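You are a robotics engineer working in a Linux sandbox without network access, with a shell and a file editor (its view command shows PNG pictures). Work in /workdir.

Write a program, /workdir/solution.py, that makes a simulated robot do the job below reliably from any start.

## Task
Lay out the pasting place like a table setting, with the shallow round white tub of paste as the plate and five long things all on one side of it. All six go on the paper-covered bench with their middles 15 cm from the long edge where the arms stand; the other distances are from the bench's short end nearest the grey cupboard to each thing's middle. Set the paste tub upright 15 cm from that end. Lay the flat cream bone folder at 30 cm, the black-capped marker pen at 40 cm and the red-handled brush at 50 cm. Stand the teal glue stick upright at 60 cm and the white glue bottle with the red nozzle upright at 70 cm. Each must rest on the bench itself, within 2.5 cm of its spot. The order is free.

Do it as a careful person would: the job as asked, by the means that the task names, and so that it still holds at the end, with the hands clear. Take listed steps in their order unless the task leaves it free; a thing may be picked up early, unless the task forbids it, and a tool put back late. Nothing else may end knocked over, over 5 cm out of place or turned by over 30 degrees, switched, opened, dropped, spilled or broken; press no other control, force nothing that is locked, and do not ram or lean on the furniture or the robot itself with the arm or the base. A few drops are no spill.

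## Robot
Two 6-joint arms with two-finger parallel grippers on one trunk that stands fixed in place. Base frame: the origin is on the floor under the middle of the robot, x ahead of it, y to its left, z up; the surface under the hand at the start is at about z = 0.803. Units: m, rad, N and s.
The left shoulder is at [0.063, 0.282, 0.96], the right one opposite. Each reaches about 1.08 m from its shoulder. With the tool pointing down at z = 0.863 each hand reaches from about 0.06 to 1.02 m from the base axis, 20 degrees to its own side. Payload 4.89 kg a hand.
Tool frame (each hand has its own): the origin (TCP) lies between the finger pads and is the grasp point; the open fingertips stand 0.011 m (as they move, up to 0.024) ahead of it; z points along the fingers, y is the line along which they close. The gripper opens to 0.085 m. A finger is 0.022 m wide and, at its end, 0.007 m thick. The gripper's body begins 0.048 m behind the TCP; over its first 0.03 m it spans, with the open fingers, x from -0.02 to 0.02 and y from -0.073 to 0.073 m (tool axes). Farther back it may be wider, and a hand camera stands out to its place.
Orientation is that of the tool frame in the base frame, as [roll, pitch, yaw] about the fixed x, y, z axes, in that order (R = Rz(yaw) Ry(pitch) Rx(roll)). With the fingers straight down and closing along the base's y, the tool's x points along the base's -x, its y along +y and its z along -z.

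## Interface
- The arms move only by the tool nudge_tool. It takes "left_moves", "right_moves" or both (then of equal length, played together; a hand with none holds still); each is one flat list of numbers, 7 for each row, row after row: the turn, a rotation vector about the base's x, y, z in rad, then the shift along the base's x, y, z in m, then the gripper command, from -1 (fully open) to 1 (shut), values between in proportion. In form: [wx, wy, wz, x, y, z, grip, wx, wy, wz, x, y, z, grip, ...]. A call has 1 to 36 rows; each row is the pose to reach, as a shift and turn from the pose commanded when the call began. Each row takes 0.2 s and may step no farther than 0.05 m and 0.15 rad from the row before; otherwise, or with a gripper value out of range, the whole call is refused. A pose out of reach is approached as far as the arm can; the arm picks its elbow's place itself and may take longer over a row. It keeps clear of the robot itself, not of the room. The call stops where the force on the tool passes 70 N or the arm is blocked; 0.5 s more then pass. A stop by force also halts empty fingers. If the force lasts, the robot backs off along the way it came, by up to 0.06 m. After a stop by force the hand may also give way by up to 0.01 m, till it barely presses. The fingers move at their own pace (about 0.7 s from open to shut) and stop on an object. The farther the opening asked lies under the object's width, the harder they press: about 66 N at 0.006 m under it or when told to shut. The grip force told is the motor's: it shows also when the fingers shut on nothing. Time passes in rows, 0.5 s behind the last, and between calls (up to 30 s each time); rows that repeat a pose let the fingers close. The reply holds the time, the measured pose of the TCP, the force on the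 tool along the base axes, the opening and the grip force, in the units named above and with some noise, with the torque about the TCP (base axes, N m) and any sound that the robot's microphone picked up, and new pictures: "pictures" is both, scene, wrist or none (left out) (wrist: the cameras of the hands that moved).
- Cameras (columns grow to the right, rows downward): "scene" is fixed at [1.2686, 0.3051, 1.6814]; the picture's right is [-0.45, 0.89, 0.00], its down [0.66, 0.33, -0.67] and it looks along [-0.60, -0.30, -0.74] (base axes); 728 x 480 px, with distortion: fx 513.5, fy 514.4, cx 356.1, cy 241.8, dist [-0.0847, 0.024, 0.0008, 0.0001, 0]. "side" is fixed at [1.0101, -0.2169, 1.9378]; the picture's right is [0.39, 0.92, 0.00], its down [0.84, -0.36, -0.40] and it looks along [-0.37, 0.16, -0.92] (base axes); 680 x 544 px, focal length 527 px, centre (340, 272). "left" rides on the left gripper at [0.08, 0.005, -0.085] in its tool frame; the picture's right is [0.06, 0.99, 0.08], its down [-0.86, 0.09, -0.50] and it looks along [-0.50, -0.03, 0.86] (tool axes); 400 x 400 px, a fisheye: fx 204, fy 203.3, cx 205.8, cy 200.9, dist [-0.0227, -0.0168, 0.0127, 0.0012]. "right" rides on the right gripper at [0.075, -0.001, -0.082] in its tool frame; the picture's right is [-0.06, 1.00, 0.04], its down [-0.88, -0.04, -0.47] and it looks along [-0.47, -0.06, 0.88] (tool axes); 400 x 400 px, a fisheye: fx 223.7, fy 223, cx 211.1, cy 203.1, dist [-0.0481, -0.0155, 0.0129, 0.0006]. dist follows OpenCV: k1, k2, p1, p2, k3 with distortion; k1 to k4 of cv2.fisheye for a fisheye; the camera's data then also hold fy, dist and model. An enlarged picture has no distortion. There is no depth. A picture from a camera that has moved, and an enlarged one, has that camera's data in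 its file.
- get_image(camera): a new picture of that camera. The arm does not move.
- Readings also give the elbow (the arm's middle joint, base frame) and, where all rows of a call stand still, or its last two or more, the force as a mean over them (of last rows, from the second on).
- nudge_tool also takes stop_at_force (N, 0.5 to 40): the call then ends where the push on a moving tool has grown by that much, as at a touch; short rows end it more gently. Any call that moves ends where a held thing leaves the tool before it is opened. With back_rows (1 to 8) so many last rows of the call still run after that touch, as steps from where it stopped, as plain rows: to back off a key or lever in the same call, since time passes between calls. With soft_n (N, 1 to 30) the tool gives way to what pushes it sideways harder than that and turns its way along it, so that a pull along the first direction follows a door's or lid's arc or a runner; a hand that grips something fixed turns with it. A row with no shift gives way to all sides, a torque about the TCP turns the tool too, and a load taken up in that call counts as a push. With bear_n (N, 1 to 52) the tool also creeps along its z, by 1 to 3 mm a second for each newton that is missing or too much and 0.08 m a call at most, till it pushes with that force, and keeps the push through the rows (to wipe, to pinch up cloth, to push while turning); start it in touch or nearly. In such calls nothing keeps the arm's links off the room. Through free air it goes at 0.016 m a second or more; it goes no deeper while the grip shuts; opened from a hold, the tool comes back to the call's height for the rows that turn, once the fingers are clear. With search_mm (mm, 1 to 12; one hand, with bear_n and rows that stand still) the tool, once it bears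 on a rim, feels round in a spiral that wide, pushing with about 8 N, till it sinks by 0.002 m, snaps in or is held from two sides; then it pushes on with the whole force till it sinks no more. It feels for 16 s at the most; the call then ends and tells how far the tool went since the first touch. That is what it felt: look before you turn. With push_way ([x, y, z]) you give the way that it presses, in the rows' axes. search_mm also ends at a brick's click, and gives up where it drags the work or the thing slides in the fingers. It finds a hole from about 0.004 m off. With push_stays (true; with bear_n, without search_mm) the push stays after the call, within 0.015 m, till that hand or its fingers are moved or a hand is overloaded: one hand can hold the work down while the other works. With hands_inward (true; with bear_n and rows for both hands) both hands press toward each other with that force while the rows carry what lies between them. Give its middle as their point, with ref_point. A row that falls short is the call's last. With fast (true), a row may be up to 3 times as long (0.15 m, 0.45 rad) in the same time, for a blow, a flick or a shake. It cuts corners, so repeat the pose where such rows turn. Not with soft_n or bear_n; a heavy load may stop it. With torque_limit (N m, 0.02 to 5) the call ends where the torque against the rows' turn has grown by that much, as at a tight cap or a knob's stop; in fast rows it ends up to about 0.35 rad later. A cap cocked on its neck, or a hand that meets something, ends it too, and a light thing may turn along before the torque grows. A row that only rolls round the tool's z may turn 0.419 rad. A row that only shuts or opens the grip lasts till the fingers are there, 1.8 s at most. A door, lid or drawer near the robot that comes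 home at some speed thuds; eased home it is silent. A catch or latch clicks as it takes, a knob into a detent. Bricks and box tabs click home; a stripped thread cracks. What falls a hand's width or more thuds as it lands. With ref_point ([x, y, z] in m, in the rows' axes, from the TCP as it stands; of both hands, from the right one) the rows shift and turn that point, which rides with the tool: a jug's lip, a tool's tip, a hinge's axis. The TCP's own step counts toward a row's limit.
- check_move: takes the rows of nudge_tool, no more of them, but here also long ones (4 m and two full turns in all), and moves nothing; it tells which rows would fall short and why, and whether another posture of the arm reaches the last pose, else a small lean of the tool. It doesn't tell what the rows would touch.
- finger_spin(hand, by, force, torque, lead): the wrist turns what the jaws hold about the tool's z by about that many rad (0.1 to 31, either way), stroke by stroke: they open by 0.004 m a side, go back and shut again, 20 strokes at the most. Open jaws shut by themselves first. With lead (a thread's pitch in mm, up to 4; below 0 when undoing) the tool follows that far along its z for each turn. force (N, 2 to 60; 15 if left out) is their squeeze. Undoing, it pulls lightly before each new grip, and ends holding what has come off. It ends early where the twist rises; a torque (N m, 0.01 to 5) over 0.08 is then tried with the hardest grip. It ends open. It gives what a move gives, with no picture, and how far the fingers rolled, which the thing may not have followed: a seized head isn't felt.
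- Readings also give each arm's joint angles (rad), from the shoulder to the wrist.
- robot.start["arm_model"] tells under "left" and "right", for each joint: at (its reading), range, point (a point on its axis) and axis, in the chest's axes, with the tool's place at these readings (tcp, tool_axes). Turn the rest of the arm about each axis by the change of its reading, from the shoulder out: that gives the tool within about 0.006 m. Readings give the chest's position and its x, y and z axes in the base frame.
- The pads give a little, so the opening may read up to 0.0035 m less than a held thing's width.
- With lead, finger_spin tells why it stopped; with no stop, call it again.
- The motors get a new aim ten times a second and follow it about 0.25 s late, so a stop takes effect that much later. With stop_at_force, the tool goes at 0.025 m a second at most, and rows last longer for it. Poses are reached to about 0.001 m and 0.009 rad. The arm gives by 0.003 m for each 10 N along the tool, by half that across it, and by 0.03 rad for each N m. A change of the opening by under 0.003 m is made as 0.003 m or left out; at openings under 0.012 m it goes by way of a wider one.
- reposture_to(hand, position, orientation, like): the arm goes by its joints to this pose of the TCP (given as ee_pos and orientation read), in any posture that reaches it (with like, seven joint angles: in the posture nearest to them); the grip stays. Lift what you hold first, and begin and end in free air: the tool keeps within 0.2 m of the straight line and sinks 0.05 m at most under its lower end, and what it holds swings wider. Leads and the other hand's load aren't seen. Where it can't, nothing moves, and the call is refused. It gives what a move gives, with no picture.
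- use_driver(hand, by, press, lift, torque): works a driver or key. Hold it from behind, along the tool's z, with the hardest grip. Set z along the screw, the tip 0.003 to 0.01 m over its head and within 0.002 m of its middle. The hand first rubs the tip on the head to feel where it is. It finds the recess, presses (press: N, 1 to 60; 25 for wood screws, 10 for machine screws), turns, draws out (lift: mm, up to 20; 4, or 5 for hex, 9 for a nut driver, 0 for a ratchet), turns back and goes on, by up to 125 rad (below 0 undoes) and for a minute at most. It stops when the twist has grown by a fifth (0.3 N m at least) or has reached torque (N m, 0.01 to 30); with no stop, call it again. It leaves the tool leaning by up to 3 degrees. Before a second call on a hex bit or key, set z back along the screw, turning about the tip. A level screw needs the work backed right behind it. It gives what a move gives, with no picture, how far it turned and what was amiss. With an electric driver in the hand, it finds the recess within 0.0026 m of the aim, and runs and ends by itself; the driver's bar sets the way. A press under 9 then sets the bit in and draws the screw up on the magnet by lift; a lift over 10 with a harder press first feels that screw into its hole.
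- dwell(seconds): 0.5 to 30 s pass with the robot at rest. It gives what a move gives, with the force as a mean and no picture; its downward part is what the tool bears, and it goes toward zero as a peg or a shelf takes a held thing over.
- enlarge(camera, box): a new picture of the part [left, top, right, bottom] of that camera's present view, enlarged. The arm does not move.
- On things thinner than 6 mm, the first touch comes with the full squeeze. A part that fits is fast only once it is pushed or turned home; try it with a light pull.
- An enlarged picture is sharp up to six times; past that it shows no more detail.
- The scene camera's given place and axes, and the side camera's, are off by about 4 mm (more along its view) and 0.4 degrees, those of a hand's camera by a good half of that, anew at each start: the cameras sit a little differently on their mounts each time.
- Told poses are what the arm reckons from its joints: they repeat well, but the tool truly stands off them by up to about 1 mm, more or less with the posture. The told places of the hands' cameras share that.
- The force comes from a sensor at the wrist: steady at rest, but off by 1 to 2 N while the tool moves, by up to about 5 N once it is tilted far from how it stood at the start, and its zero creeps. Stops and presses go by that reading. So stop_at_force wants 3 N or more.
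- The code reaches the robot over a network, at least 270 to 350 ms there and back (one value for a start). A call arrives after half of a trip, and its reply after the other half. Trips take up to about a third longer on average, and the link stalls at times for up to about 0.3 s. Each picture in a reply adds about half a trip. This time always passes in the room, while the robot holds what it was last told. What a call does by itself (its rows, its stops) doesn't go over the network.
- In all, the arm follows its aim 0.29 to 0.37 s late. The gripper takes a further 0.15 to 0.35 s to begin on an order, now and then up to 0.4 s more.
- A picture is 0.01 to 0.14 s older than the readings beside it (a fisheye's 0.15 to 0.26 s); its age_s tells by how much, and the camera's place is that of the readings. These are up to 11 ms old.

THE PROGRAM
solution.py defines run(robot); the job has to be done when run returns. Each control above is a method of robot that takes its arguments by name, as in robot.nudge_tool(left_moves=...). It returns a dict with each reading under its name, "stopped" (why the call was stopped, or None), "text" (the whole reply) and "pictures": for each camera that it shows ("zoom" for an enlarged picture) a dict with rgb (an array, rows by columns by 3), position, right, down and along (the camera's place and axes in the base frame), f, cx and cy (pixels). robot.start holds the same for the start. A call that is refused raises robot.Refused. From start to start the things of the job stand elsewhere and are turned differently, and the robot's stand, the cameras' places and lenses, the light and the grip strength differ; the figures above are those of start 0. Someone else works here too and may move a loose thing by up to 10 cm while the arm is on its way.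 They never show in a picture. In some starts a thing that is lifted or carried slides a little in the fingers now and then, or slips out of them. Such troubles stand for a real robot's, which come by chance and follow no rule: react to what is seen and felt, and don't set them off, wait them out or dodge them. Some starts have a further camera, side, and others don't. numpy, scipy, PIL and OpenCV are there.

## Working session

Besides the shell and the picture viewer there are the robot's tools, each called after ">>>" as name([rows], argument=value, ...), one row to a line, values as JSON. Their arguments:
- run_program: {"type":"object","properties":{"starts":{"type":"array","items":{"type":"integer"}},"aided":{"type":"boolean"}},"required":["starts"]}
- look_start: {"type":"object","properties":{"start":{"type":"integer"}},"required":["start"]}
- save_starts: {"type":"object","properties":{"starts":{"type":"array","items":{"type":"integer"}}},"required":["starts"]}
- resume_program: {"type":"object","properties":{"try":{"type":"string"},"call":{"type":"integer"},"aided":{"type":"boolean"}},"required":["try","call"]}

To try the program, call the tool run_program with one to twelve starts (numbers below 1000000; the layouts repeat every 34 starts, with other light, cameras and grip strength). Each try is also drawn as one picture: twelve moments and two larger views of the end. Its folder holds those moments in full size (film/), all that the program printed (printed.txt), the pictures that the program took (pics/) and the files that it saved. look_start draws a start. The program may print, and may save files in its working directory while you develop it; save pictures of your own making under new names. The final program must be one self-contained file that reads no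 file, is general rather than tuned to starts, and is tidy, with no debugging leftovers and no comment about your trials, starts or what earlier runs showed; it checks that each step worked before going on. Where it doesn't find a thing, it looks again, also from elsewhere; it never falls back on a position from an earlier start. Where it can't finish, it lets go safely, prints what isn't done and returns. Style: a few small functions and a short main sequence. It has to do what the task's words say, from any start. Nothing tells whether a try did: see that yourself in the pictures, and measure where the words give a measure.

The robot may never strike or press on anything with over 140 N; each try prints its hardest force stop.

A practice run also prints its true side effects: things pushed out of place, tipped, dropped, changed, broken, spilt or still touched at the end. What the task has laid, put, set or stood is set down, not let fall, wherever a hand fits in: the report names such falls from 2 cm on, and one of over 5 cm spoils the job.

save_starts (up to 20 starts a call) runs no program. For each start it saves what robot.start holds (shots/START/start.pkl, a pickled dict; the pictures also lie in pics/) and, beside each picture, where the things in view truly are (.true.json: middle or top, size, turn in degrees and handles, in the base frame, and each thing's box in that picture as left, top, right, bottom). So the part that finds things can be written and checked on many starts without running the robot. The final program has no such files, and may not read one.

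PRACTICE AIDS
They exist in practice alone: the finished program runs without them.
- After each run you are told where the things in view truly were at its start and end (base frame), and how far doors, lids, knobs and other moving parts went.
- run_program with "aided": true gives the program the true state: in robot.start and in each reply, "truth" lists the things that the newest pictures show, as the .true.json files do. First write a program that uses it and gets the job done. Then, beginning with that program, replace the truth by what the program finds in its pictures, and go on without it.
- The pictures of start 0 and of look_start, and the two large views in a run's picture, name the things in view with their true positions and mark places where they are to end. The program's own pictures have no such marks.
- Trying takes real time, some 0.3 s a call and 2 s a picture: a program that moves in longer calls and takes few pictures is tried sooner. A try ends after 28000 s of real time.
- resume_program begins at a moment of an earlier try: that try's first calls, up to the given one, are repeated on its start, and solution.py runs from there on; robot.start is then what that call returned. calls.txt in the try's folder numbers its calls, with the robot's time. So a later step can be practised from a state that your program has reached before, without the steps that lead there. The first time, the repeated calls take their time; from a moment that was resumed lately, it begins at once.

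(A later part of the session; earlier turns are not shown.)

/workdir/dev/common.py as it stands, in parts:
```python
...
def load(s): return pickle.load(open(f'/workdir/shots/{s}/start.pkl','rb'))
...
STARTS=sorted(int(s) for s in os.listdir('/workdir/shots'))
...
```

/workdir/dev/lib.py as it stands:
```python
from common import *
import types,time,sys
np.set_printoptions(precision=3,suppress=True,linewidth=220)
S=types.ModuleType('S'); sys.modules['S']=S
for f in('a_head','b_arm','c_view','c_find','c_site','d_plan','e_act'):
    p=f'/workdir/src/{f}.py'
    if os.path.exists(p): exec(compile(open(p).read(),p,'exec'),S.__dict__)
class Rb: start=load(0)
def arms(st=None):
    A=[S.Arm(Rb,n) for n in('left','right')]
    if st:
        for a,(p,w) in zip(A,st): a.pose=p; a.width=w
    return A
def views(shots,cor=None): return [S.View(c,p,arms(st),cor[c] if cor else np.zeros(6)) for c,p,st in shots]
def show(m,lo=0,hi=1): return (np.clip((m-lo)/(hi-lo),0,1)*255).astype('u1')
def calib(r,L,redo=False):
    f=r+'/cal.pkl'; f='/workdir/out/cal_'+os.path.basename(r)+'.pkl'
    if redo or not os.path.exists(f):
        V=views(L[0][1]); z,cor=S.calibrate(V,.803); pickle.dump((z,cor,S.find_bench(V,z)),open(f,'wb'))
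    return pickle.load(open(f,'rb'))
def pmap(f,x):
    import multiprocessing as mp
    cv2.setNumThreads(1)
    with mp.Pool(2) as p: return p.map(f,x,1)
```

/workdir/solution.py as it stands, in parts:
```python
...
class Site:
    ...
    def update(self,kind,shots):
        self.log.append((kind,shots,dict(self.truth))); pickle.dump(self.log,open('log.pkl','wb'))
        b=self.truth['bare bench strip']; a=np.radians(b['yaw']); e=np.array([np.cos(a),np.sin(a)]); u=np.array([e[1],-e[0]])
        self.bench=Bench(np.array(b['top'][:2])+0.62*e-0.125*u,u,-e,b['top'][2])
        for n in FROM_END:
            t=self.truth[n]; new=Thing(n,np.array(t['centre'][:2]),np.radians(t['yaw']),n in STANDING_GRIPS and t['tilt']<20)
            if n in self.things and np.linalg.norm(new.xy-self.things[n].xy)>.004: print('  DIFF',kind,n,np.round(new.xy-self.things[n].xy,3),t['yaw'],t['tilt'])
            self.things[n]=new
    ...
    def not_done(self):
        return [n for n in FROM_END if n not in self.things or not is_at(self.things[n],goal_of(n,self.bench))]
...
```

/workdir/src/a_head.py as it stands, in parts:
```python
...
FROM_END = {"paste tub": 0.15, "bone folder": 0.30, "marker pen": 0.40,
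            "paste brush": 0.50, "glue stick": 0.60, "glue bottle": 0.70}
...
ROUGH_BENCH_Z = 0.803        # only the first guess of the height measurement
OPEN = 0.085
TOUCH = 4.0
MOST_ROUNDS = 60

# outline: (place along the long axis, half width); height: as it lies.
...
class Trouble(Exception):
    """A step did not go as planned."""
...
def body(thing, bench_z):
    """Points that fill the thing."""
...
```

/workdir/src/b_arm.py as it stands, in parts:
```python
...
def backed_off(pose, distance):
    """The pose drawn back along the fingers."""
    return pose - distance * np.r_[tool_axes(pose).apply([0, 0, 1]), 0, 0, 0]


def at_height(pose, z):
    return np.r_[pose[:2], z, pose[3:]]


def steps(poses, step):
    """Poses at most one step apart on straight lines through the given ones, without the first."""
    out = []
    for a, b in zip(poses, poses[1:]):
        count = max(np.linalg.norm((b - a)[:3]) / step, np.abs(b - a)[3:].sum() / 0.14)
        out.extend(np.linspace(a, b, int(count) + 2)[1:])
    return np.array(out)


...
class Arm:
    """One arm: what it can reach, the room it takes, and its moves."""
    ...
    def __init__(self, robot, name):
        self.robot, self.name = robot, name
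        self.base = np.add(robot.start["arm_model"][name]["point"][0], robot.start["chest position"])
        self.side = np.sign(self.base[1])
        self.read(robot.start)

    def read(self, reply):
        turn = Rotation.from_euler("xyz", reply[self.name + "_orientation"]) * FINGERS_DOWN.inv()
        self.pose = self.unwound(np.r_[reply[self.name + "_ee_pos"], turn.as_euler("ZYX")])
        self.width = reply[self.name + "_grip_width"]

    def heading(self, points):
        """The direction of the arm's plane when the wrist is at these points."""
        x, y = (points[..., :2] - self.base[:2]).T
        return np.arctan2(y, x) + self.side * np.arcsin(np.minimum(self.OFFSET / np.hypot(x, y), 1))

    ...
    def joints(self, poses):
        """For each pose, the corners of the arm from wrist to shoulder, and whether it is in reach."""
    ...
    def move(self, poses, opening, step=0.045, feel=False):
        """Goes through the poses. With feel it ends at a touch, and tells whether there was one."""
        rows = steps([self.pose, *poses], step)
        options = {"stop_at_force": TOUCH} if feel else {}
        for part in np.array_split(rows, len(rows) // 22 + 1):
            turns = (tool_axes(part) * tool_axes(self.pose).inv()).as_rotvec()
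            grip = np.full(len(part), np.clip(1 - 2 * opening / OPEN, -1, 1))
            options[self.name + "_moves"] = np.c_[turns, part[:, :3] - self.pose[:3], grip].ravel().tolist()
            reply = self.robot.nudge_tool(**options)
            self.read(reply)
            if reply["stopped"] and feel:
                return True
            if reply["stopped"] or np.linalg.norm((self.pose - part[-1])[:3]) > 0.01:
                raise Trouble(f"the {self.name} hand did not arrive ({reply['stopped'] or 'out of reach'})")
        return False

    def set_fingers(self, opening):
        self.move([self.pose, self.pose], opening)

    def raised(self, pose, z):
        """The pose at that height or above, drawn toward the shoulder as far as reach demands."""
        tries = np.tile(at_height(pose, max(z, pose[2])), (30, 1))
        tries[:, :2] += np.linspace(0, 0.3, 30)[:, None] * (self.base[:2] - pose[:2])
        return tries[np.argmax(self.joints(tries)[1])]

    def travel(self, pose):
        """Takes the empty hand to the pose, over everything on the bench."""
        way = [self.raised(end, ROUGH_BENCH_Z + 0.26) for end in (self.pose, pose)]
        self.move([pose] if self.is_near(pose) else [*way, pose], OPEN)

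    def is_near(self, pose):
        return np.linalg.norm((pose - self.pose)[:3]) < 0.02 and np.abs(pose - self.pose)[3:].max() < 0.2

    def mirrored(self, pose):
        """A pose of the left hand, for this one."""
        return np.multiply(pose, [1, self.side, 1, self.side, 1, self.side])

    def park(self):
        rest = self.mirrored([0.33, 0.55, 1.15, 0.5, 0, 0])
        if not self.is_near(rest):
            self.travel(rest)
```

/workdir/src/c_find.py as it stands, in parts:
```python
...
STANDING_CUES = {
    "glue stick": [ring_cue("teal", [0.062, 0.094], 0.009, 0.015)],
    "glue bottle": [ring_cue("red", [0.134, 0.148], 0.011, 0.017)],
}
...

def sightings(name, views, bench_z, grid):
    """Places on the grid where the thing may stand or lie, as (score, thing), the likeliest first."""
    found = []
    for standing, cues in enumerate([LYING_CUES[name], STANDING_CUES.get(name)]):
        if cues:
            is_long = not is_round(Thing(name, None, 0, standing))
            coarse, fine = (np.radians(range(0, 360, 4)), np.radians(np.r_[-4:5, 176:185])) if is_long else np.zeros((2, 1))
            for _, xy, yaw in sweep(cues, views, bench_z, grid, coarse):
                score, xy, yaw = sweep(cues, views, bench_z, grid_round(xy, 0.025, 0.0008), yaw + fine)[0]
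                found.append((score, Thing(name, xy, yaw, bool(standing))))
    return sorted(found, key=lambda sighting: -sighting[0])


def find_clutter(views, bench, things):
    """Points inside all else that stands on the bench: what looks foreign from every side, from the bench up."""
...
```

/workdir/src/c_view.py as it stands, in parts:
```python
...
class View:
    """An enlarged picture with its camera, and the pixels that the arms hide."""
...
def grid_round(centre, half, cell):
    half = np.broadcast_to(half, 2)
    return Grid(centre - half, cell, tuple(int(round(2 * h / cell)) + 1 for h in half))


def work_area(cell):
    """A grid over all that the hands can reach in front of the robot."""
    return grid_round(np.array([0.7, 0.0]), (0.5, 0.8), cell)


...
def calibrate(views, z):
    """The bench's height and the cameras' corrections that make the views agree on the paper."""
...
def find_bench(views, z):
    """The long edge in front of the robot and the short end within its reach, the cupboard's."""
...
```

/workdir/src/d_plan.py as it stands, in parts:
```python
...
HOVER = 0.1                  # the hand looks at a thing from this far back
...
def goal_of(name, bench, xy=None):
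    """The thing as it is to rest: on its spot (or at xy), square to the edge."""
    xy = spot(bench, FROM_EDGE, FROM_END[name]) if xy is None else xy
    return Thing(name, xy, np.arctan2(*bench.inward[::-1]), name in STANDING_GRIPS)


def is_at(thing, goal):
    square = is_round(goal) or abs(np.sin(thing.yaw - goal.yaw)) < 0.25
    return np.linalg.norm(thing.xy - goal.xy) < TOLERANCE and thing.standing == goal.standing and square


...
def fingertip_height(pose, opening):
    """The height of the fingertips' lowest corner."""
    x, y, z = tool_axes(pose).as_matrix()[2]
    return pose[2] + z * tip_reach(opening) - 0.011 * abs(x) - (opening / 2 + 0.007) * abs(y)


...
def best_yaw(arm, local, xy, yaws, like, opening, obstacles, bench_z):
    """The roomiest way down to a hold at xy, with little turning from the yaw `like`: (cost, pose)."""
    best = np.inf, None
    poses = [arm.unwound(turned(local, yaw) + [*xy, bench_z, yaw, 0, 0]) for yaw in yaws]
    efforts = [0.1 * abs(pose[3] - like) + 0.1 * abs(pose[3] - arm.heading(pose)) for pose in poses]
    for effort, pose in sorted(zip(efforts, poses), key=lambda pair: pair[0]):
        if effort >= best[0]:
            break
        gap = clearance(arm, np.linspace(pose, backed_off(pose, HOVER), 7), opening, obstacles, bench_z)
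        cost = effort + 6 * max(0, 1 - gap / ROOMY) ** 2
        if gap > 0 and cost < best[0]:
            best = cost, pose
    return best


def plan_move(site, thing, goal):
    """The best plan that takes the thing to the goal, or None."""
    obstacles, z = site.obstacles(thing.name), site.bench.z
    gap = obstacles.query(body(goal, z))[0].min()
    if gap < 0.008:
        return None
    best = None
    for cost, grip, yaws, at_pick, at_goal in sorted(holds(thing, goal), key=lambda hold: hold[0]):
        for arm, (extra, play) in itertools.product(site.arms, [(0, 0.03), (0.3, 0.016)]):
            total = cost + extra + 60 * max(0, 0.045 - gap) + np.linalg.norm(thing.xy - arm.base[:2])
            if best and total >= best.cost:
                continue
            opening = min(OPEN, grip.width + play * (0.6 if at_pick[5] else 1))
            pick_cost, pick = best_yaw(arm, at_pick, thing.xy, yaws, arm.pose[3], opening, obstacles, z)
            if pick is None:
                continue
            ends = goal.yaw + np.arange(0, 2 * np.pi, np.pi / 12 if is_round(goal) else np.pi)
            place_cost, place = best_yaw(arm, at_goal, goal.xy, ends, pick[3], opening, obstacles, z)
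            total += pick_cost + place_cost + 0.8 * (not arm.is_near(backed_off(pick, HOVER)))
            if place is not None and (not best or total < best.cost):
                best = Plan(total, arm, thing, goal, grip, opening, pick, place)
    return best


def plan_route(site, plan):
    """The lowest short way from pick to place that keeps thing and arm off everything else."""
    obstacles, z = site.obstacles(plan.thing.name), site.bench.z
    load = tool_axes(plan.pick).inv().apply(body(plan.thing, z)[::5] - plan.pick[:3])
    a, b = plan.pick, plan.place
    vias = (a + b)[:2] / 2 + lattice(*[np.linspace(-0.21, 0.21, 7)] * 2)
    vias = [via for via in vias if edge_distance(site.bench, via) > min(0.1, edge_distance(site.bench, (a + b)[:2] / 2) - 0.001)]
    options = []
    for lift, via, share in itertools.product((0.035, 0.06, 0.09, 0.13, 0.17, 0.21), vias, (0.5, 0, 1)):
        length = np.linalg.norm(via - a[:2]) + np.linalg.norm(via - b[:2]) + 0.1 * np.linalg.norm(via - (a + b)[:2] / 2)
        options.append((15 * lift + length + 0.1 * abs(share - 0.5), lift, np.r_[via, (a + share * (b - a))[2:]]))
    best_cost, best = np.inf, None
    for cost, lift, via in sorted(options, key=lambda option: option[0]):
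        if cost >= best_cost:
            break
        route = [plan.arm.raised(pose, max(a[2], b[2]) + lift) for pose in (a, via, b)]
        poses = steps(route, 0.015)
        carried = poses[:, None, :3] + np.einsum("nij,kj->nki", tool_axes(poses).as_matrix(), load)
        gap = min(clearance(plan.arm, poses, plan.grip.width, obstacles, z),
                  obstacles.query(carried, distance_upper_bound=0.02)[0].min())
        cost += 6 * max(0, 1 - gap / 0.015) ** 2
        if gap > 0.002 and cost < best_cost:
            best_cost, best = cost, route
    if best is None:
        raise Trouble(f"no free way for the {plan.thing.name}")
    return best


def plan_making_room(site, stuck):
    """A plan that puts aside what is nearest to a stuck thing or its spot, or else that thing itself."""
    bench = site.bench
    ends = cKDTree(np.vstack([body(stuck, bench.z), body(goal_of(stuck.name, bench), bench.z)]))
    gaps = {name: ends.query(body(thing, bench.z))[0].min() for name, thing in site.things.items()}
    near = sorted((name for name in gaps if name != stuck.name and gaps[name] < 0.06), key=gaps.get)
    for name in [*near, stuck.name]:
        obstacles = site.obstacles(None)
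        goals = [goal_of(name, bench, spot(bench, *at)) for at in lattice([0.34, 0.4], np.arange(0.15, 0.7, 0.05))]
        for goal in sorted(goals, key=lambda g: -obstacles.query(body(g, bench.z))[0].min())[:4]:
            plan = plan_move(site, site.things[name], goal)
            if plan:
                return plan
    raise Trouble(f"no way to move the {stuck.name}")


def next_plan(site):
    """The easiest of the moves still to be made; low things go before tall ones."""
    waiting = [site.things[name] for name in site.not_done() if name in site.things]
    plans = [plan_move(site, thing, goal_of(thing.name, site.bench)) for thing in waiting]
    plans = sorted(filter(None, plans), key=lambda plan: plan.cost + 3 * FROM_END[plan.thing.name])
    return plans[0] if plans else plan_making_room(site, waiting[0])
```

View /workdir/out/a.png

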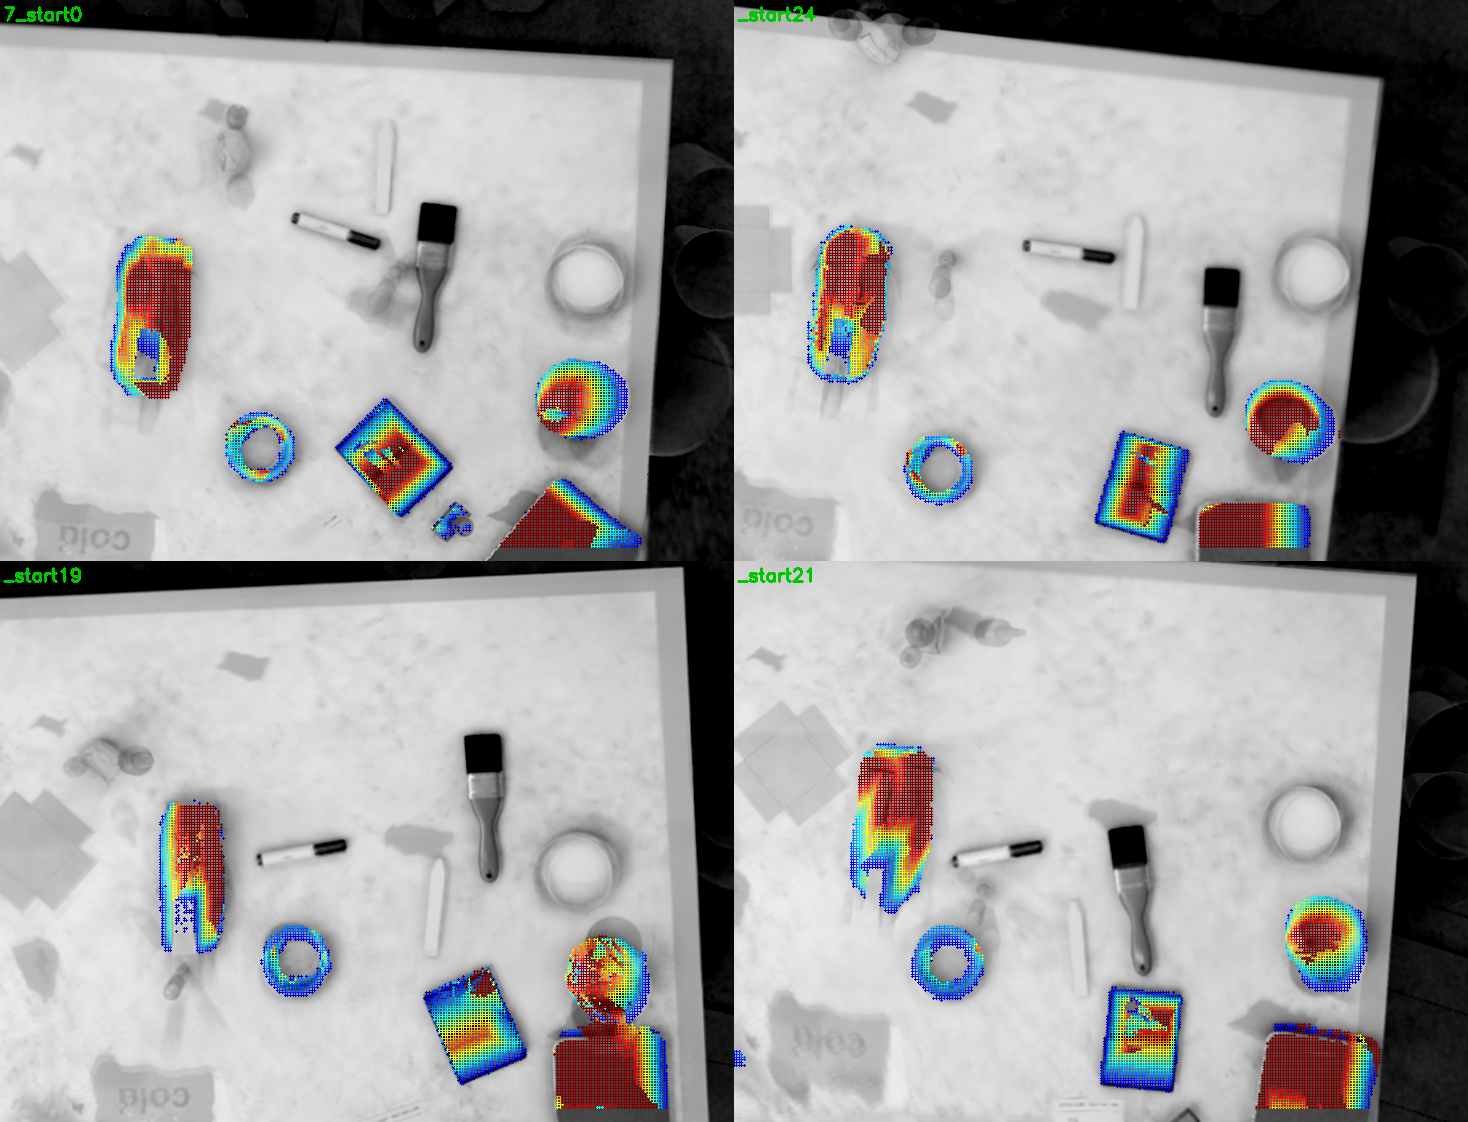

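```bash
cd /workdir/src; cat > c_site.py <<'E'
# ---------------------------------------------------------------- what is where

FOUND = 0.53                 # the least score of a true sighting
WRIST_BOX = [70, 45, 330, 305]
# Poses of the left hand, mirrored for the right. The second tour is for things that the first missed.
TOURS = [[(0.55, 0.45, 1.12, 0.6, 0.1, 0), (0.78, 0.42, 1.1, 0, -0.3, 0),
          (0.76, 0.13, 1.08, -0.3, -0.35, 0), (0.52, 0.12, 1.1, -1.2, 0.15, 0)],
         [(0.66, 0.62, 1.1, 0.5, -0.4, 0), (0.86, 0.28, 1.07, 0, -0.55, 0),
          (0.8, 0.0, 1.07, -0.3, -0.5, 0), (0.44, 0.28, 1.1, -0.6, -0.1, 0)]]


class Site:
    """The arms, and what is known of the bench and the things on it."""

    def __init__(self, robot):
        self.robot = robot
        self.arms = [Arm(robot, name) for name in ("left", "right")]
        self.fixed_cameras = [camera for camera in ("scene", "side") if camera in robot.start["pictures"]]
        self.corrections, self.bench, self.things, self.clutter = {}, None, {}, None

    def view(self, camera):
        box = WRIST_BOX
        if camera in self.fixed_cameras:
            height, width = self.robot.start["pictures"][camera]["rgb"].shape[:2]
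            box = [0, 0, width, height]
        picture = self.robot.enlarge(camera=camera, box=box)["pictures"]["zoom"]
        return View(camera, picture, self.arms, self.corrections.get(camera, np.zeros(6)))

    def park(self, but=None):
        for arm in self.arms:
            if arm is not but:
                arm.park()

    def tour(self, poses):
        """Views from both hands at these poses, then from the fixed cameras with the arms aside."""
        views = []
        for arm, pose in itertools.product(self.arms, poses):
            self.park(but=arm)
            arm.travel(arm.mirrored(pose))
            views.append(self.view(arm.name))
        self.park()
        return views + [self.view(camera) for camera in self.fixed_cameras]

    def survey(self):
        """Finds everything afresh."""
        views = []
        for poses in TOURS:
            views += self.tour(poses)
            if self.bench is None:
                z, self.corrections = calibrate(views, ROUGH_BENCH_Z)
                self.bench = find_bench(views, z)
            sightings = [sighting(name, views, self.bench.z, work_area(0.0025)) for name in FROM_END]
            self.things = {thing.name: thing for score, thing in sightings if score > FOUND}
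            if len(self.things) == len(FROM_END):
                break
        self.clutter = find_clutter(views, self.bench, self.things.values())

    def look(self, arm):
        """Looks for each thing round its last place, with the hand as it stands; tells which were seen."""
        views = [self.view(camera) for camera in [*self.fixed_cameras, arm.name]]
        seen = {}
        for name, old in self.things.items():
            score, new = sighting(name, views, self.bench.z, grid_round(old.xy, 0.12, 0.0025))
            if score > FOUND and new.standing == old.standing:
                seen[name] = new
        self.things.update(seen)
        return seen

    def misplaced(self):
        return [thing for thing in self.things.values() if not is_at(thing, goal_of(thing.name, self.bench))]

    def obstacles(self, but=None):
        bodies = [body(thing, self.bench.z) for name, thing in self.things.items() if name != but]
        return cKDTree(np.vstack([self.clutter, *bodies]), balanced_tree=False)


E
cat > e_act.py <<'E'
# ---------------------------------------------------------------- handling

def is_held(plan):
    return max(0.0015, plan.grip.width - 0.008) < plan.arm.width < plan.grip.width + 0.008


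def reach_round(site, plan):
    """Brings the open fingers down round the thing and makes sure that it is still there."""
    arm, name = plan.arm, plan.thing.name
    spare = fingertip_height(plan.pick, plan.opening) - site.bench.z
    arm.move([backed_off(plan.pick, HOVER)] * 3, plan.opening)
    if arm.move([backed_off(plan.pick, max(0, 0.006 - spare))], plan.opening, feel=True):
        raise Trouble(f"something is in the way of the {name}")
    site.look(arm)
    if not is_at(site.things[name], plan.thing):
        raise Trouble(f"the {name} has moved")


def pinch(plan, bench_z):
    """Shuts the fingers on the thing. Next to the bench the fingertips feel for the bench first."""
    arm, opening = plan.arm, plan.opening
    if fingertip_height(plan.pick, plan.grip.width) - bench_z < 0.002:
        spare = fingertip_height(plan.pick, opening) - bench_z
        arm.move([backed_off(plan.pick, -spare - 0.008)], opening, step=0.001, feel=True)
        growth = fingertip_height(arm.pose, opening) - fingertip_height(arm.pose, plan.grip.width)
        arm.move([at_height(arm.pose, arm.pose[2] + max(0, growth) + 0.0007)], opening)
    arm.set_fingers(0)
    if not is_held(plan):
        raise Trouble(f"the fingers did not take the {plan.thing.name}")


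def set_down(plan, place):
    """Lowers the thing till it is borne."""
    arm, z = plan.arm, place[2]
    if not is_held(plan):
        raise Trouble(f"the {plan.thing.name} slipped out of the fingers")
    borne = arm.pose[2] > z + 0.02 and arm.move([at_height(place, z + 0.02)], 0, step=0.004, feel=True)
    if not (borne or arm.move([at_height(place, z - 0.01)], 0, step=0.0015, feel=True)):
        raise Trouble(f"the {plan.thing.name} did not meet the bench")


def carry(plan, route):
    """Takes the held thing to its place; if the hand is stopped on the way, it is set down there."""
    try:
        plan.arm.move(route, 0, step=0.02)
    except Trouble:
        set_down(plan, at_height(plan.arm.pose, min(plan.pick[2], plan.place[2])))
        raise
    set_down(plan, plan.place)


def let_go(arm, opening):
    arm.set_fingers(opening)
    clear = backed_off(arm.pose, HOVER)
    arm.move([arm.raised(clear, clear[2])], opening, step=0.02)
    arm.set_fingers(OPEN)


def move_thing(site, plan):
    try:
        reach_round(site, plan)
        route = plan_route(site, plan)
        pinch(plan, site.bench.z)
        carry(plan, route)
        site.things[plan.thing.name] = plan.goal
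    except Trouble:
        plan.arm.misses.append(plan.pick)
        raise
    finally:
        let_go(plan.arm, plan.opening)


def lay_out(site):
    """Goes over each misplaced thing, measures it from there, moves it and measures it again."""
    for _ in range(MOST_STEPS):
        if not site.misplaced():
            return
        plan = next_plan(site)
        hover = backed_off(plan.pick, HOVER)
        if is_near(plan.arm.pose, hover):
            move_thing(site, plan)
        else:
            site.park(but=plan.arm)
            plan.arm.travel(hover)
        if plan.thing.name not in site.look(plan.arm):
            raise Trouble(f"the {plan.thing.name} is not seen where it should be")


def run(robot):
    site = Site(robot)
    for rounds_left in reversed(range(MOST_ROUNDS)):
        try:
            site.survey()
            if not (site.misplaced() and rounds_left):
                break
            lay_out(site)
        except Trouble as trouble:
            print(f"Looking again: {trouble}.")
    undone = [f"{thing.name} (not in its place)" for thing in site.misplaced()]
    undone += [f"{name} (not found)" for name in FROM_END if name not in site.things]
    print("Not done: " + ", ".join(undone) if undone else "All six things are in place.")
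E
python - <<'E'
import re
s=open('a_head.py').read()
s=s.replace("MOST_ROUNDS = 60\n","MOST_ROUNDS = 12\nMOST_STEPS = 24\n")
open('a_head.py','w').write(s)
s=open('b_arm.py').read()
s=s.replace('''    def is_near(self, pose):
        return np.linalg.norm((pose - self.pose)[:3]) < 0.02 and np.abs(pose - self.pose)[3:].max() < 0.2

''','')
s=s.replace("self.is_near(pose)","is_near(self.pose, pose)").replace("self.is_near(rest)","is_near(self.pose, rest)")
s=s.replace('''def steps(poses, step):''','''def is_near(a, b):
    return np.linalg.norm((a - b)[:3]) < 0.02 and np.abs(a - b)[3:].max() < 0.15


def steps(poses, step):''')
s=s.replace('''        self.side = np.sign(self.base[1])
''','''        self.side = np.sign(self.base[1])
        self.misses = []     # holds that went wrong
''')
s=s.replace('''            reply = self.robot.nudge_tool(**options)
''','''            try:
                reply = self.robot.nudge_tool(**options)
            except self.robot.Refused as refusal:
                raise Trouble(f"a move was refused ({refusal})") from refusal
''')
open('b_arm.py','w').write(s)
s=open('c_find.py').read()
s=s.replace('''def sightings(name, views, bench_z, grid):
    """Places on the grid where the thing may stand or lie, as (score, thing), the likeliest first."""''','''def sighting(name, views, bench_z, grid):
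    """Where on the grid the thing most likely stands or lies, as (score, thing)."""''')
s=s.replace("return sorted(found, key=lambda sighting: -sighting[0])","return max(found, key=lambda pair: pair[0])")
open('c_find.py','w').write(s)
s=open('d_plan.py').read()
s=s.replace("(not arm.is_near(backed_off(pick, HOVER)))","(not is_near(arm.pose, backed_off(pick, HOVER)))")
s=s.replace('''    efforts = [0.1 * abs(pose[3] - like) + 0.1 * abs(pose[3] - arm.heading(pose)) for pose in poses]
''','''    efforts = [0.1 * abs(pose[3] - like) + 0.1 * abs(pose[3] - arm.heading(pose))
               + sum(is_near(pose, miss) for miss in arm.misses) for pose in poses]
''')
s=s.replace("site.obstacles(None)","site.obstacles()")
s=s.replace("waiting = [site.things[name] for name in site.not_done() if name in site.things]","waiting = site.misplaced()")
s=s.replace("(0.035, 0.06, 0.09","(0.015, 0.035, 0.06, 0.09")
open('d_plan.py','w').write(s)
E
cat > z_trace.py <<'E'


import time as _time, pickle as _pk
np.set_printoptions(precision=3,suppress=True,linewidth=200)
_LOG=[]; _SHOTS=[]; _TRUTH={}; _SC=[]
def _wrap(owner,name,after):
    f=owner[name] if isinstance(owner,dict) else getattr(owner,name)
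    def g(*a,**k):
        t=_time.process_time(); r=f(*a,**k); after(r,_time.process_time()-t,*a); return r
    owner.__setitem__(name,g) if isinstance(owner,dict) else setattr(owner,name,g)
_G=globals()
def _plan(p,t,site):
    _G['_CUR']=p.thing.name
    print('PLAN' if is_near(p.arm.pose,backed_off(p.pick,HOVER)) else 'goto',p.thing.name,p.arm.name,'cost %.2f'%p.cost,'grip',p.grip.point,'open %.3f'%p.opening,p.pick,p.place,'cpu %.1f'%t)
_wrap(_G,'next_plan',_plan)
_wrap(_G,'plan_route',lambda r,t,site,plan: print('  lift %.3f'%(r[1][2]-plan.pick[2]),'via',r[1][:2]-(plan.pick+plan.place)[:2]/2,'cpu %.1f'%t,end=' '))
_wrap(_G,'pinch',lambda r,t,plan,z: print('pick dz %.4f w %.4f'%(plan.arm.pose[2]-plan.pick[2],plan.arm.width),end=' '))
_wrap(_G,'set_down',lambda r,t,plan,place: print('set dz %.4f w %.4f'%(plan.arm.pose[2]-place[2],plan.arm.width)))
_wrap(_G,'sighting',lambda r,t,*a: _SC.append(r))
def _view(r,t,self,camera,picture,arms,correction):
    p=dict(picture); p['rgb']=cv2.imencode('.png',p['rgb'])[1]; _SHOTS.append((camera,p,[(a.pose,a.width) for a in arms]))
_wrap(View,'__init__',_view)
def _seen(kind,t,site):
    def one(s,th):
        e=' e%.0f'%(1000*np.linalg.norm(th.xy-_TRUTH[th.name]['centre'][:2])) if th.name in _TRUTH else '(%.3f,%.3f)'%tuple(th.xy)
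        return '%s%s %.2f%s'%(th.name.split()[1],'_LYING'*(th.name in STANDING_CUES and not th.standing),s,e)
    print('   ',kind,'|',' | '.join(one(*x) for x in _SC),'cpu %.1f'%t,'call',_G['_N'])
    _LOG.append((kind,list(_SHOTS),dict(_TRUTH))); _SHOTS.clear(); _SC.clear()
_wrap(Site,'survey',lambda r,t,site:_seen('survey',t,site))
_wrap(Site,'look',lambda r,t,site,arm,*a:_seen(('near ' if arm.width<.08 else '')+_CUR,t,site))
_N=0
class _Spy:
    def __init__(self,robot): self.r=robot
    def __getattr__(self,k):
        v=getattr(self.r,k)
        if k not in('enlarge','nudge_tool'): return v
        def g(**kw):
            r=v(**kw); _G['_N']+=1
            for t in r.get('truth') or []: _TRUTH[t['name']]=t
            if r['stopped'] and 'stop_at_force' not in kw: print('STOP',_N,r['stopped'])
            return r
        return g
_run=run
def run(robot):
    import io,contextlib
    t=_time.time(); buf=io.StringIO()
    try:
        with contextlib.redirect_stdout(buf): _run(_Spy(robot))
    finally:
        open('trace.txt','w').write(buf.getvalue()); _pk.dump(_LOG,open('log.pkl','wb'))
        print('real %.0f s'%(_time.time()-t),buf.getvalue().splitlines()[-1:])
E
cat > build.sh <<'E'
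cd /workdir/src; cat a_head.py b_arm.py c_view.py c_find.py c_site.py d_plan.py e_act.py "$@" > ../solution.py; python -m py_compile ../solution.py && wc -l ../solution.py
E
sh build.sh z_trace.py
cd ../dev; cat >> lib.py <<'E'
def _sightings(name,views,z,grid):
    import builtins
    S.max=lambda *a,key=None: sorted(a[0],key=lambda p:-p[0]) if key and isinstance(a[0],list) and isinstance(a[0][0][1],S.Thing) else builtins.max(*a,key=key)
    try: return S.sighting(name,views,z,grid)
    finally: del S.max
S.sightings=_sightings
E
python - <<'E'
from lib import *
print([s for s in STARTS if 'side' not in load(s)['pictures']])
for a in arms():
    for T in S.TOURS: print(a.name,a.joints(np.array([a.mirrored(p) for p in T]))[1])
E
df -h /workdir | tail -1; du -sh /workdir/runs/007_start0
```

```text
876 ../solution.py
[]
left [ True  True  True  True]
left [ True  True  True  True]
right [ True  True  True  True]
right [ True  True  True  True]
/dev/vda        252G  2.4G   79G   3% /
49M	/workdir/runs/007_start0
```

>>> run_program(starts=[23,18,10,4], aided=true)

```text
start 23: the program ran to its end; ended at 403 s after 196 calls; force stops 0; side effects: none; picture: runs/008_start23/film.png
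truly, at the start (base frame, m): paste tub middle [0.743, 0.537, 0.814], turned -39.0 degrees; bare bench strip top [0.569, -0.035, 0.794], turned 93.0 degrees; bone folder middle [0.965, 0.141, 0.797], turned 167.0 degrees; marker pen middle [0.895, -0.009, 0.803], turned 97.0 degrees; paste brush middle [0.782, 0.2, 0.802], turned -176.0 degrees; glue stick middle [0.806, 0.006, 0.843], turned -91.0 degrees; glue bottle middle [0.671, -0.231, 0.882], turned 124.0 degrees; tape roll middle [0.85, -0.158, 0.866], turned to 0.0 degrees (shut 0.0, open 360.0); tape dispenser middle [0.882, -0.157, 0.841], turned 1.0 degrees; tape strip end middle [0.931, -0.156, 0.877], turned 1.0 degrees; blank wall middle [0.829, -0.328, 0.795], turned to 0.0 degrees (shut 0.0, open 90.0)
truly, at the end (base frame, m): paste tub middle [0.565, 0.434, 0.814], turned -33.0 degrees; bare bench strip top [0.569, -0.035, 0.794], turned 93.0 degrees; bone folder middle [0.575, 0.285, 0.797], turned -176.0 degrees; marker pen middle [0.577, 0.186, 0.803], turned -176.0 degrees; paste brush middle [0.586, 0.086, 0.802], turned -176.0 degrees; glue stick middle [0.594, -0.014, 0.843], turned -123.0 degrees; glue bottle middle [0.598, -0.115, 0.882], turned 127.0 degrees
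truly, parts that move: tape roll turns from 0 (shut) to 360 (open) degrees: 0 at the start, 0 to 0 on the way, 0 at the end; blank wall turns from 0 (shut) to 90 (open) degrees: 0 at the start, 0 to 0 on the way, 0 at the end; blank wall turns from 0 (shut) to 90 (open) degrees: 0 at the start, 0 to 0 on the way, 0 at the end; blank wall turns from 0 (shut) to 90 (open) degrees: 0 at the start, 0 to 0 on the way, 0 at the end; blank wall turns from 0 (shut) to 90 (open) degrees: 0 at the start, 0 to 0 on the way, 0 at the end; blank wall turns from 0 (shut) to 90 (open) degrees: 0 at the start, 0 to 0 on the way, 0 at the end
real 473 s ['All six things are in place.']

start 18: the program ran to its end; ended at 343 s after 162 calls; force stops 0; side effects: none; picture: runs/008_start18/film.png
truly, at the start (base frame, m): paste tub middle [0.684, 0.348, 0.823], turned 12.0 degrees; bare bench strip top [0.496, -0.127, 0.803], turned 86.0 degrees; bone folder middle [0.746, 0.07, 0.806], turned 160.0 degrees; marker pen middle [0.629, 0.001, 0.812], turned 68.0 degrees; paste brush middle [0.795, 0.216, 0.811], turned -174.0 degrees; glue stick middle [0.949, -0.32, 0.852], turned -151.0 degrees; glue bottle middle [0.588, -0.398, 0.891], turned 130.0 degrees; tape roll middle [0.759, -0.285, 0.875], turned to 0.0 degrees (shut 0.0, open 360.0); tape strip end middle [0.84, -0.293, 0.886], turned -6.0 degrees; tape dispenser middle [0.791, -0.288, 0.85], turned -6.0 degrees; blank wall middle [0.687, -0.403, 0.804], turned to 0.0 degrees (shut 0.0, open 90.0); tape strip middle [0.869, -0.296, 0.886], turned -6.0 degrees; greyboard blank middle [0.714, -0.463, 0.804], turned 114.0 degrees; blank wall middle [0.775, -0.436, 0.804], turned to 0.0 degrees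 (shut 0.0, open 90.0); blank wall middle [0.654, -0.491, 0.804], turned to 0.0 degrees (shut 0.0, open 90.0); blank wall middle [0.741, -0.524, 0.804], turned to 0.0 degrees (shut 0.0, open 90.0)
truly, at the end (base frame, m): paste tub middle [0.556, 0.341, 0.823], turned 9.0 degrees; bare bench strip top [0.496, -0.127, 0.803], turned 86.0 degrees; bone folder middle [0.544, 0.191, 0.806], turned 176.0 degrees; marker pen middle [0.536, 0.091, 0.812], turned -4.0 degrees; paste brush middle [0.527, -0.008, 0.811], turned 176.0 degrees; glue stick middle [0.521, -0.109, 0.852], turned -125.0 degrees; glue bottle middle [0.515, -0.209, 0.891], turned 142.0 degrees
truly, parts that move: tape roll turns from 0 (shut) to 360 (open) degrees: 0 at the start, 0 to 0 on the way, 0 at the end; blank wall turns from 0 (shut) to 90 (open) degrees: 0 at the start, 0 to 0 on the way, 0 at the end; blank wall turns from 0 (shut) to 90 (open) degrees: 0 at the start, 0 to 0 on the way, 0 at the end; blank wall turns from 0 (shut) to 90 (open) degrees: 0 at the start, 0 to 0 on the way, 0 at the end; blank wall turns from 0 (shut) to 90 (open) degrees: 0 at the start, 0 to 0 on the way, 0 at the end; blank wall turns from 0 (shut) to 90 (open) degrees: 0 at the start, 0 to 0 on the way, 0 at the end
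real 404 s ['All six things are in place.']

start 10: the program ran to its end; ended at 310 s after 157 calls; force stops 0; side effects: none; picture: runs/008_start10/film.png
truly, at the start (base frame, m): paste tub middle [0.682, 0.288, 0.827], turned -6.0 degrees; bare bench strip top [0.49, -0.141, 0.806], turned 83.0 degrees; bone folder middle [0.669, 0.044, 0.809], turned 164.0 degrees; marker pen middle [0.812, -0.074, 0.815], turned 67.0 degrees; paste brush middle [0.765, 0.128, 0.815], turned -171.0 degrees; glue stick middle [0.613, -0.216, 0.855], turned 147.0 degrees; glue bottle middle [0.401, -0.259, 0.894], turned -90.0 degrees; tape roll middle [0.745, -0.31, 0.879], turned to 0.0 degrees (shut 0.0, open 360.0); tape dispenser middle [0.776, -0.315, 0.854], turned -9.0 degrees; tape strip end middle [0.825, -0.322, 0.889], turned -9.0 degrees; blank wall middle [0.695, -0.403, 0.807], turned to 0.0 degrees (shut 0.0, open 90.0); tape strip middle [0.855, -0.327, 0.889], turned -9.0 degrees; blank wall middle [0.666, -0.493, 0.807], turned to 0.0 degrees (shut 0.0, open 90.0); greyboard blank middle [0.725, -0.462, 0.807], turned 117.0 degrees; blank wall middle [0.784, -0.432, 0.807], turned to 0.0 degrees (shut 0.0, open 90.0)
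truly, at the end (base frame, m): paste tub middle [0.567, 0.323, 0.827], turned -16.0 degrees; bare bench strip top [0.49, -0.141, 0.806], turned 83.0 degrees; bone folder middle [0.551, 0.174, 0.809], turned 173.0 degrees; marker pen middle [0.538, 0.074, 0.815], turned -7.0 degrees; paste brush middle [0.527, -0.025, 0.815], turned 174.0 degrees; glue stick middle [0.515, -0.124, 0.855], turned 156.0 degrees; glue bottle middle [0.507, -0.224, 0.894], turned -81.0 degrees
truly, parts that move: tape roll turns from 0 (shut) to 360 (open) degrees: 0 at the start, 0 to 0 on the way, 0 at the end; blank wall turns from 0 (shut) to 90 (open) degrees: 0 at the start, 0 to 0 on the way, 0 at the end; blank wall turns from 0 (shut) to 90 (open) degrees: 0 at the start, 0 to 0 on the way, 0 at the end; blank wall turns from 0 (shut) to 90 (open) degrees: 0 at the start, 0 to 0 on the way, 0 at the end; blank wall turns from 0 (shut) to 90 (open) degrees: 0 at the start, 0 to 0 on the way, 0 at the end; blank wall turns from 0 (shut) to 90 (open) degrees: 0 at the start, 0 to 0 on the way, 0 at the end
real 363 s ['All six things are in place.']

start 4: the program ran to its end; ended at 338 s after 159 calls; force stops 0; side effects: none; picture: runs/008_start4/film.png
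truly, at the start (base frame, m): paste tub middle [0.784, 0.336, 0.82], turned 72.0 degrees; bare bench strip top [0.56, -0.168, 0.8], turned 84.0 degrees; bone folder middle [0.665, 0.0, 0.803], turned 174.0 degrees; marker pen middle [0.636, -0.11, 0.809], turned 68.0 degrees; paste brush middle [0.844, 0.086, 0.808], turned 163.0 degrees; glue stick middle [0.88, -0.241, 0.848], turned -143.0 degrees; glue bottle middle [0.636, -0.484, 0.887], turned 53.0 degrees; tape roll middle [0.817, -0.335, 0.872], turned to 0.0 degrees (shut 0.0, open 360.0); tape strip end middle [0.897, -0.347, 0.882], turned -8.0 degrees; tape dispenser middle [0.849, -0.34, 0.847], turned -8.0 degrees; masking tape roll middle [0.917, 0.308, 0.845], turned 91.0 degrees; tape strip middle [0.927, -0.351, 0.883], turned -8.0 degrees; masking tape roll middle [0.916, 0.306, 0.815], turned 61.0 degrees; blank wall middle [0.764, -0.495, 0.801], turned to 0.0 degrees (shut 0.0, open 90.0); blank wall middle [0.732, -0.583, 0.801], turned to 0.0 degrees (shut 0.0, open 90.0); greyboard blank middle [0.792, -0.555, 0.801], turned 25.0 degrees
truly, at the end (base frame, m): paste tub middle [0.634, 0.298, 0.82], turned 65.0 degrees; bare bench strip top [0.56, -0.168, 0.8], turned 84.0 degrees; bone folder middle [0.617, 0.148, 0.803], turned 174.0 degrees; marker pen middle [0.606, 0.047, 0.809], turned -6.0 degrees; paste brush middle [0.595, -0.052, 0.808], turned 174.0 degrees; glue stick middle [0.587, -0.151, 0.848], turned -134.0 degrees; glue bottle middle [0.576, -0.251, 0.887], turned 62.0 degrees
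truly, parts that move: tape roll turns from 0 (shut) to 360 (open) degrees: 0 at the start, 0 to 0 on the way, 0 at the end; blank wall turns from 0 (shut) to 90 (open) degrees: 0 at the start, 0 to 0 on the way, 0 at the end; blank wall turns from 0 (shut) to 90 (open) degrees: 0 at the start, 0 to 0 on the way, 0 at the end; blank wall turns from 0 (shut) to 90 (open) degrees: 0 at the start, 0 to 0 on the way, 0 at the end; blank wall turns from 0 (shut) to 90 (open) degrees: 0 at the start, 0 to 0 on the way, 0 at the end; kitchen scale tare button slides from 0 (shut) to 2 (open) mm: -0 at the start, -0 to -0 on the way, -0 at the end; blank wall turns from 0 (shut) to 90 (open) degrees: 0 at the start, 0 to 0 on the way, 0 at the end
real 389 s ['All six things are in place.']
```

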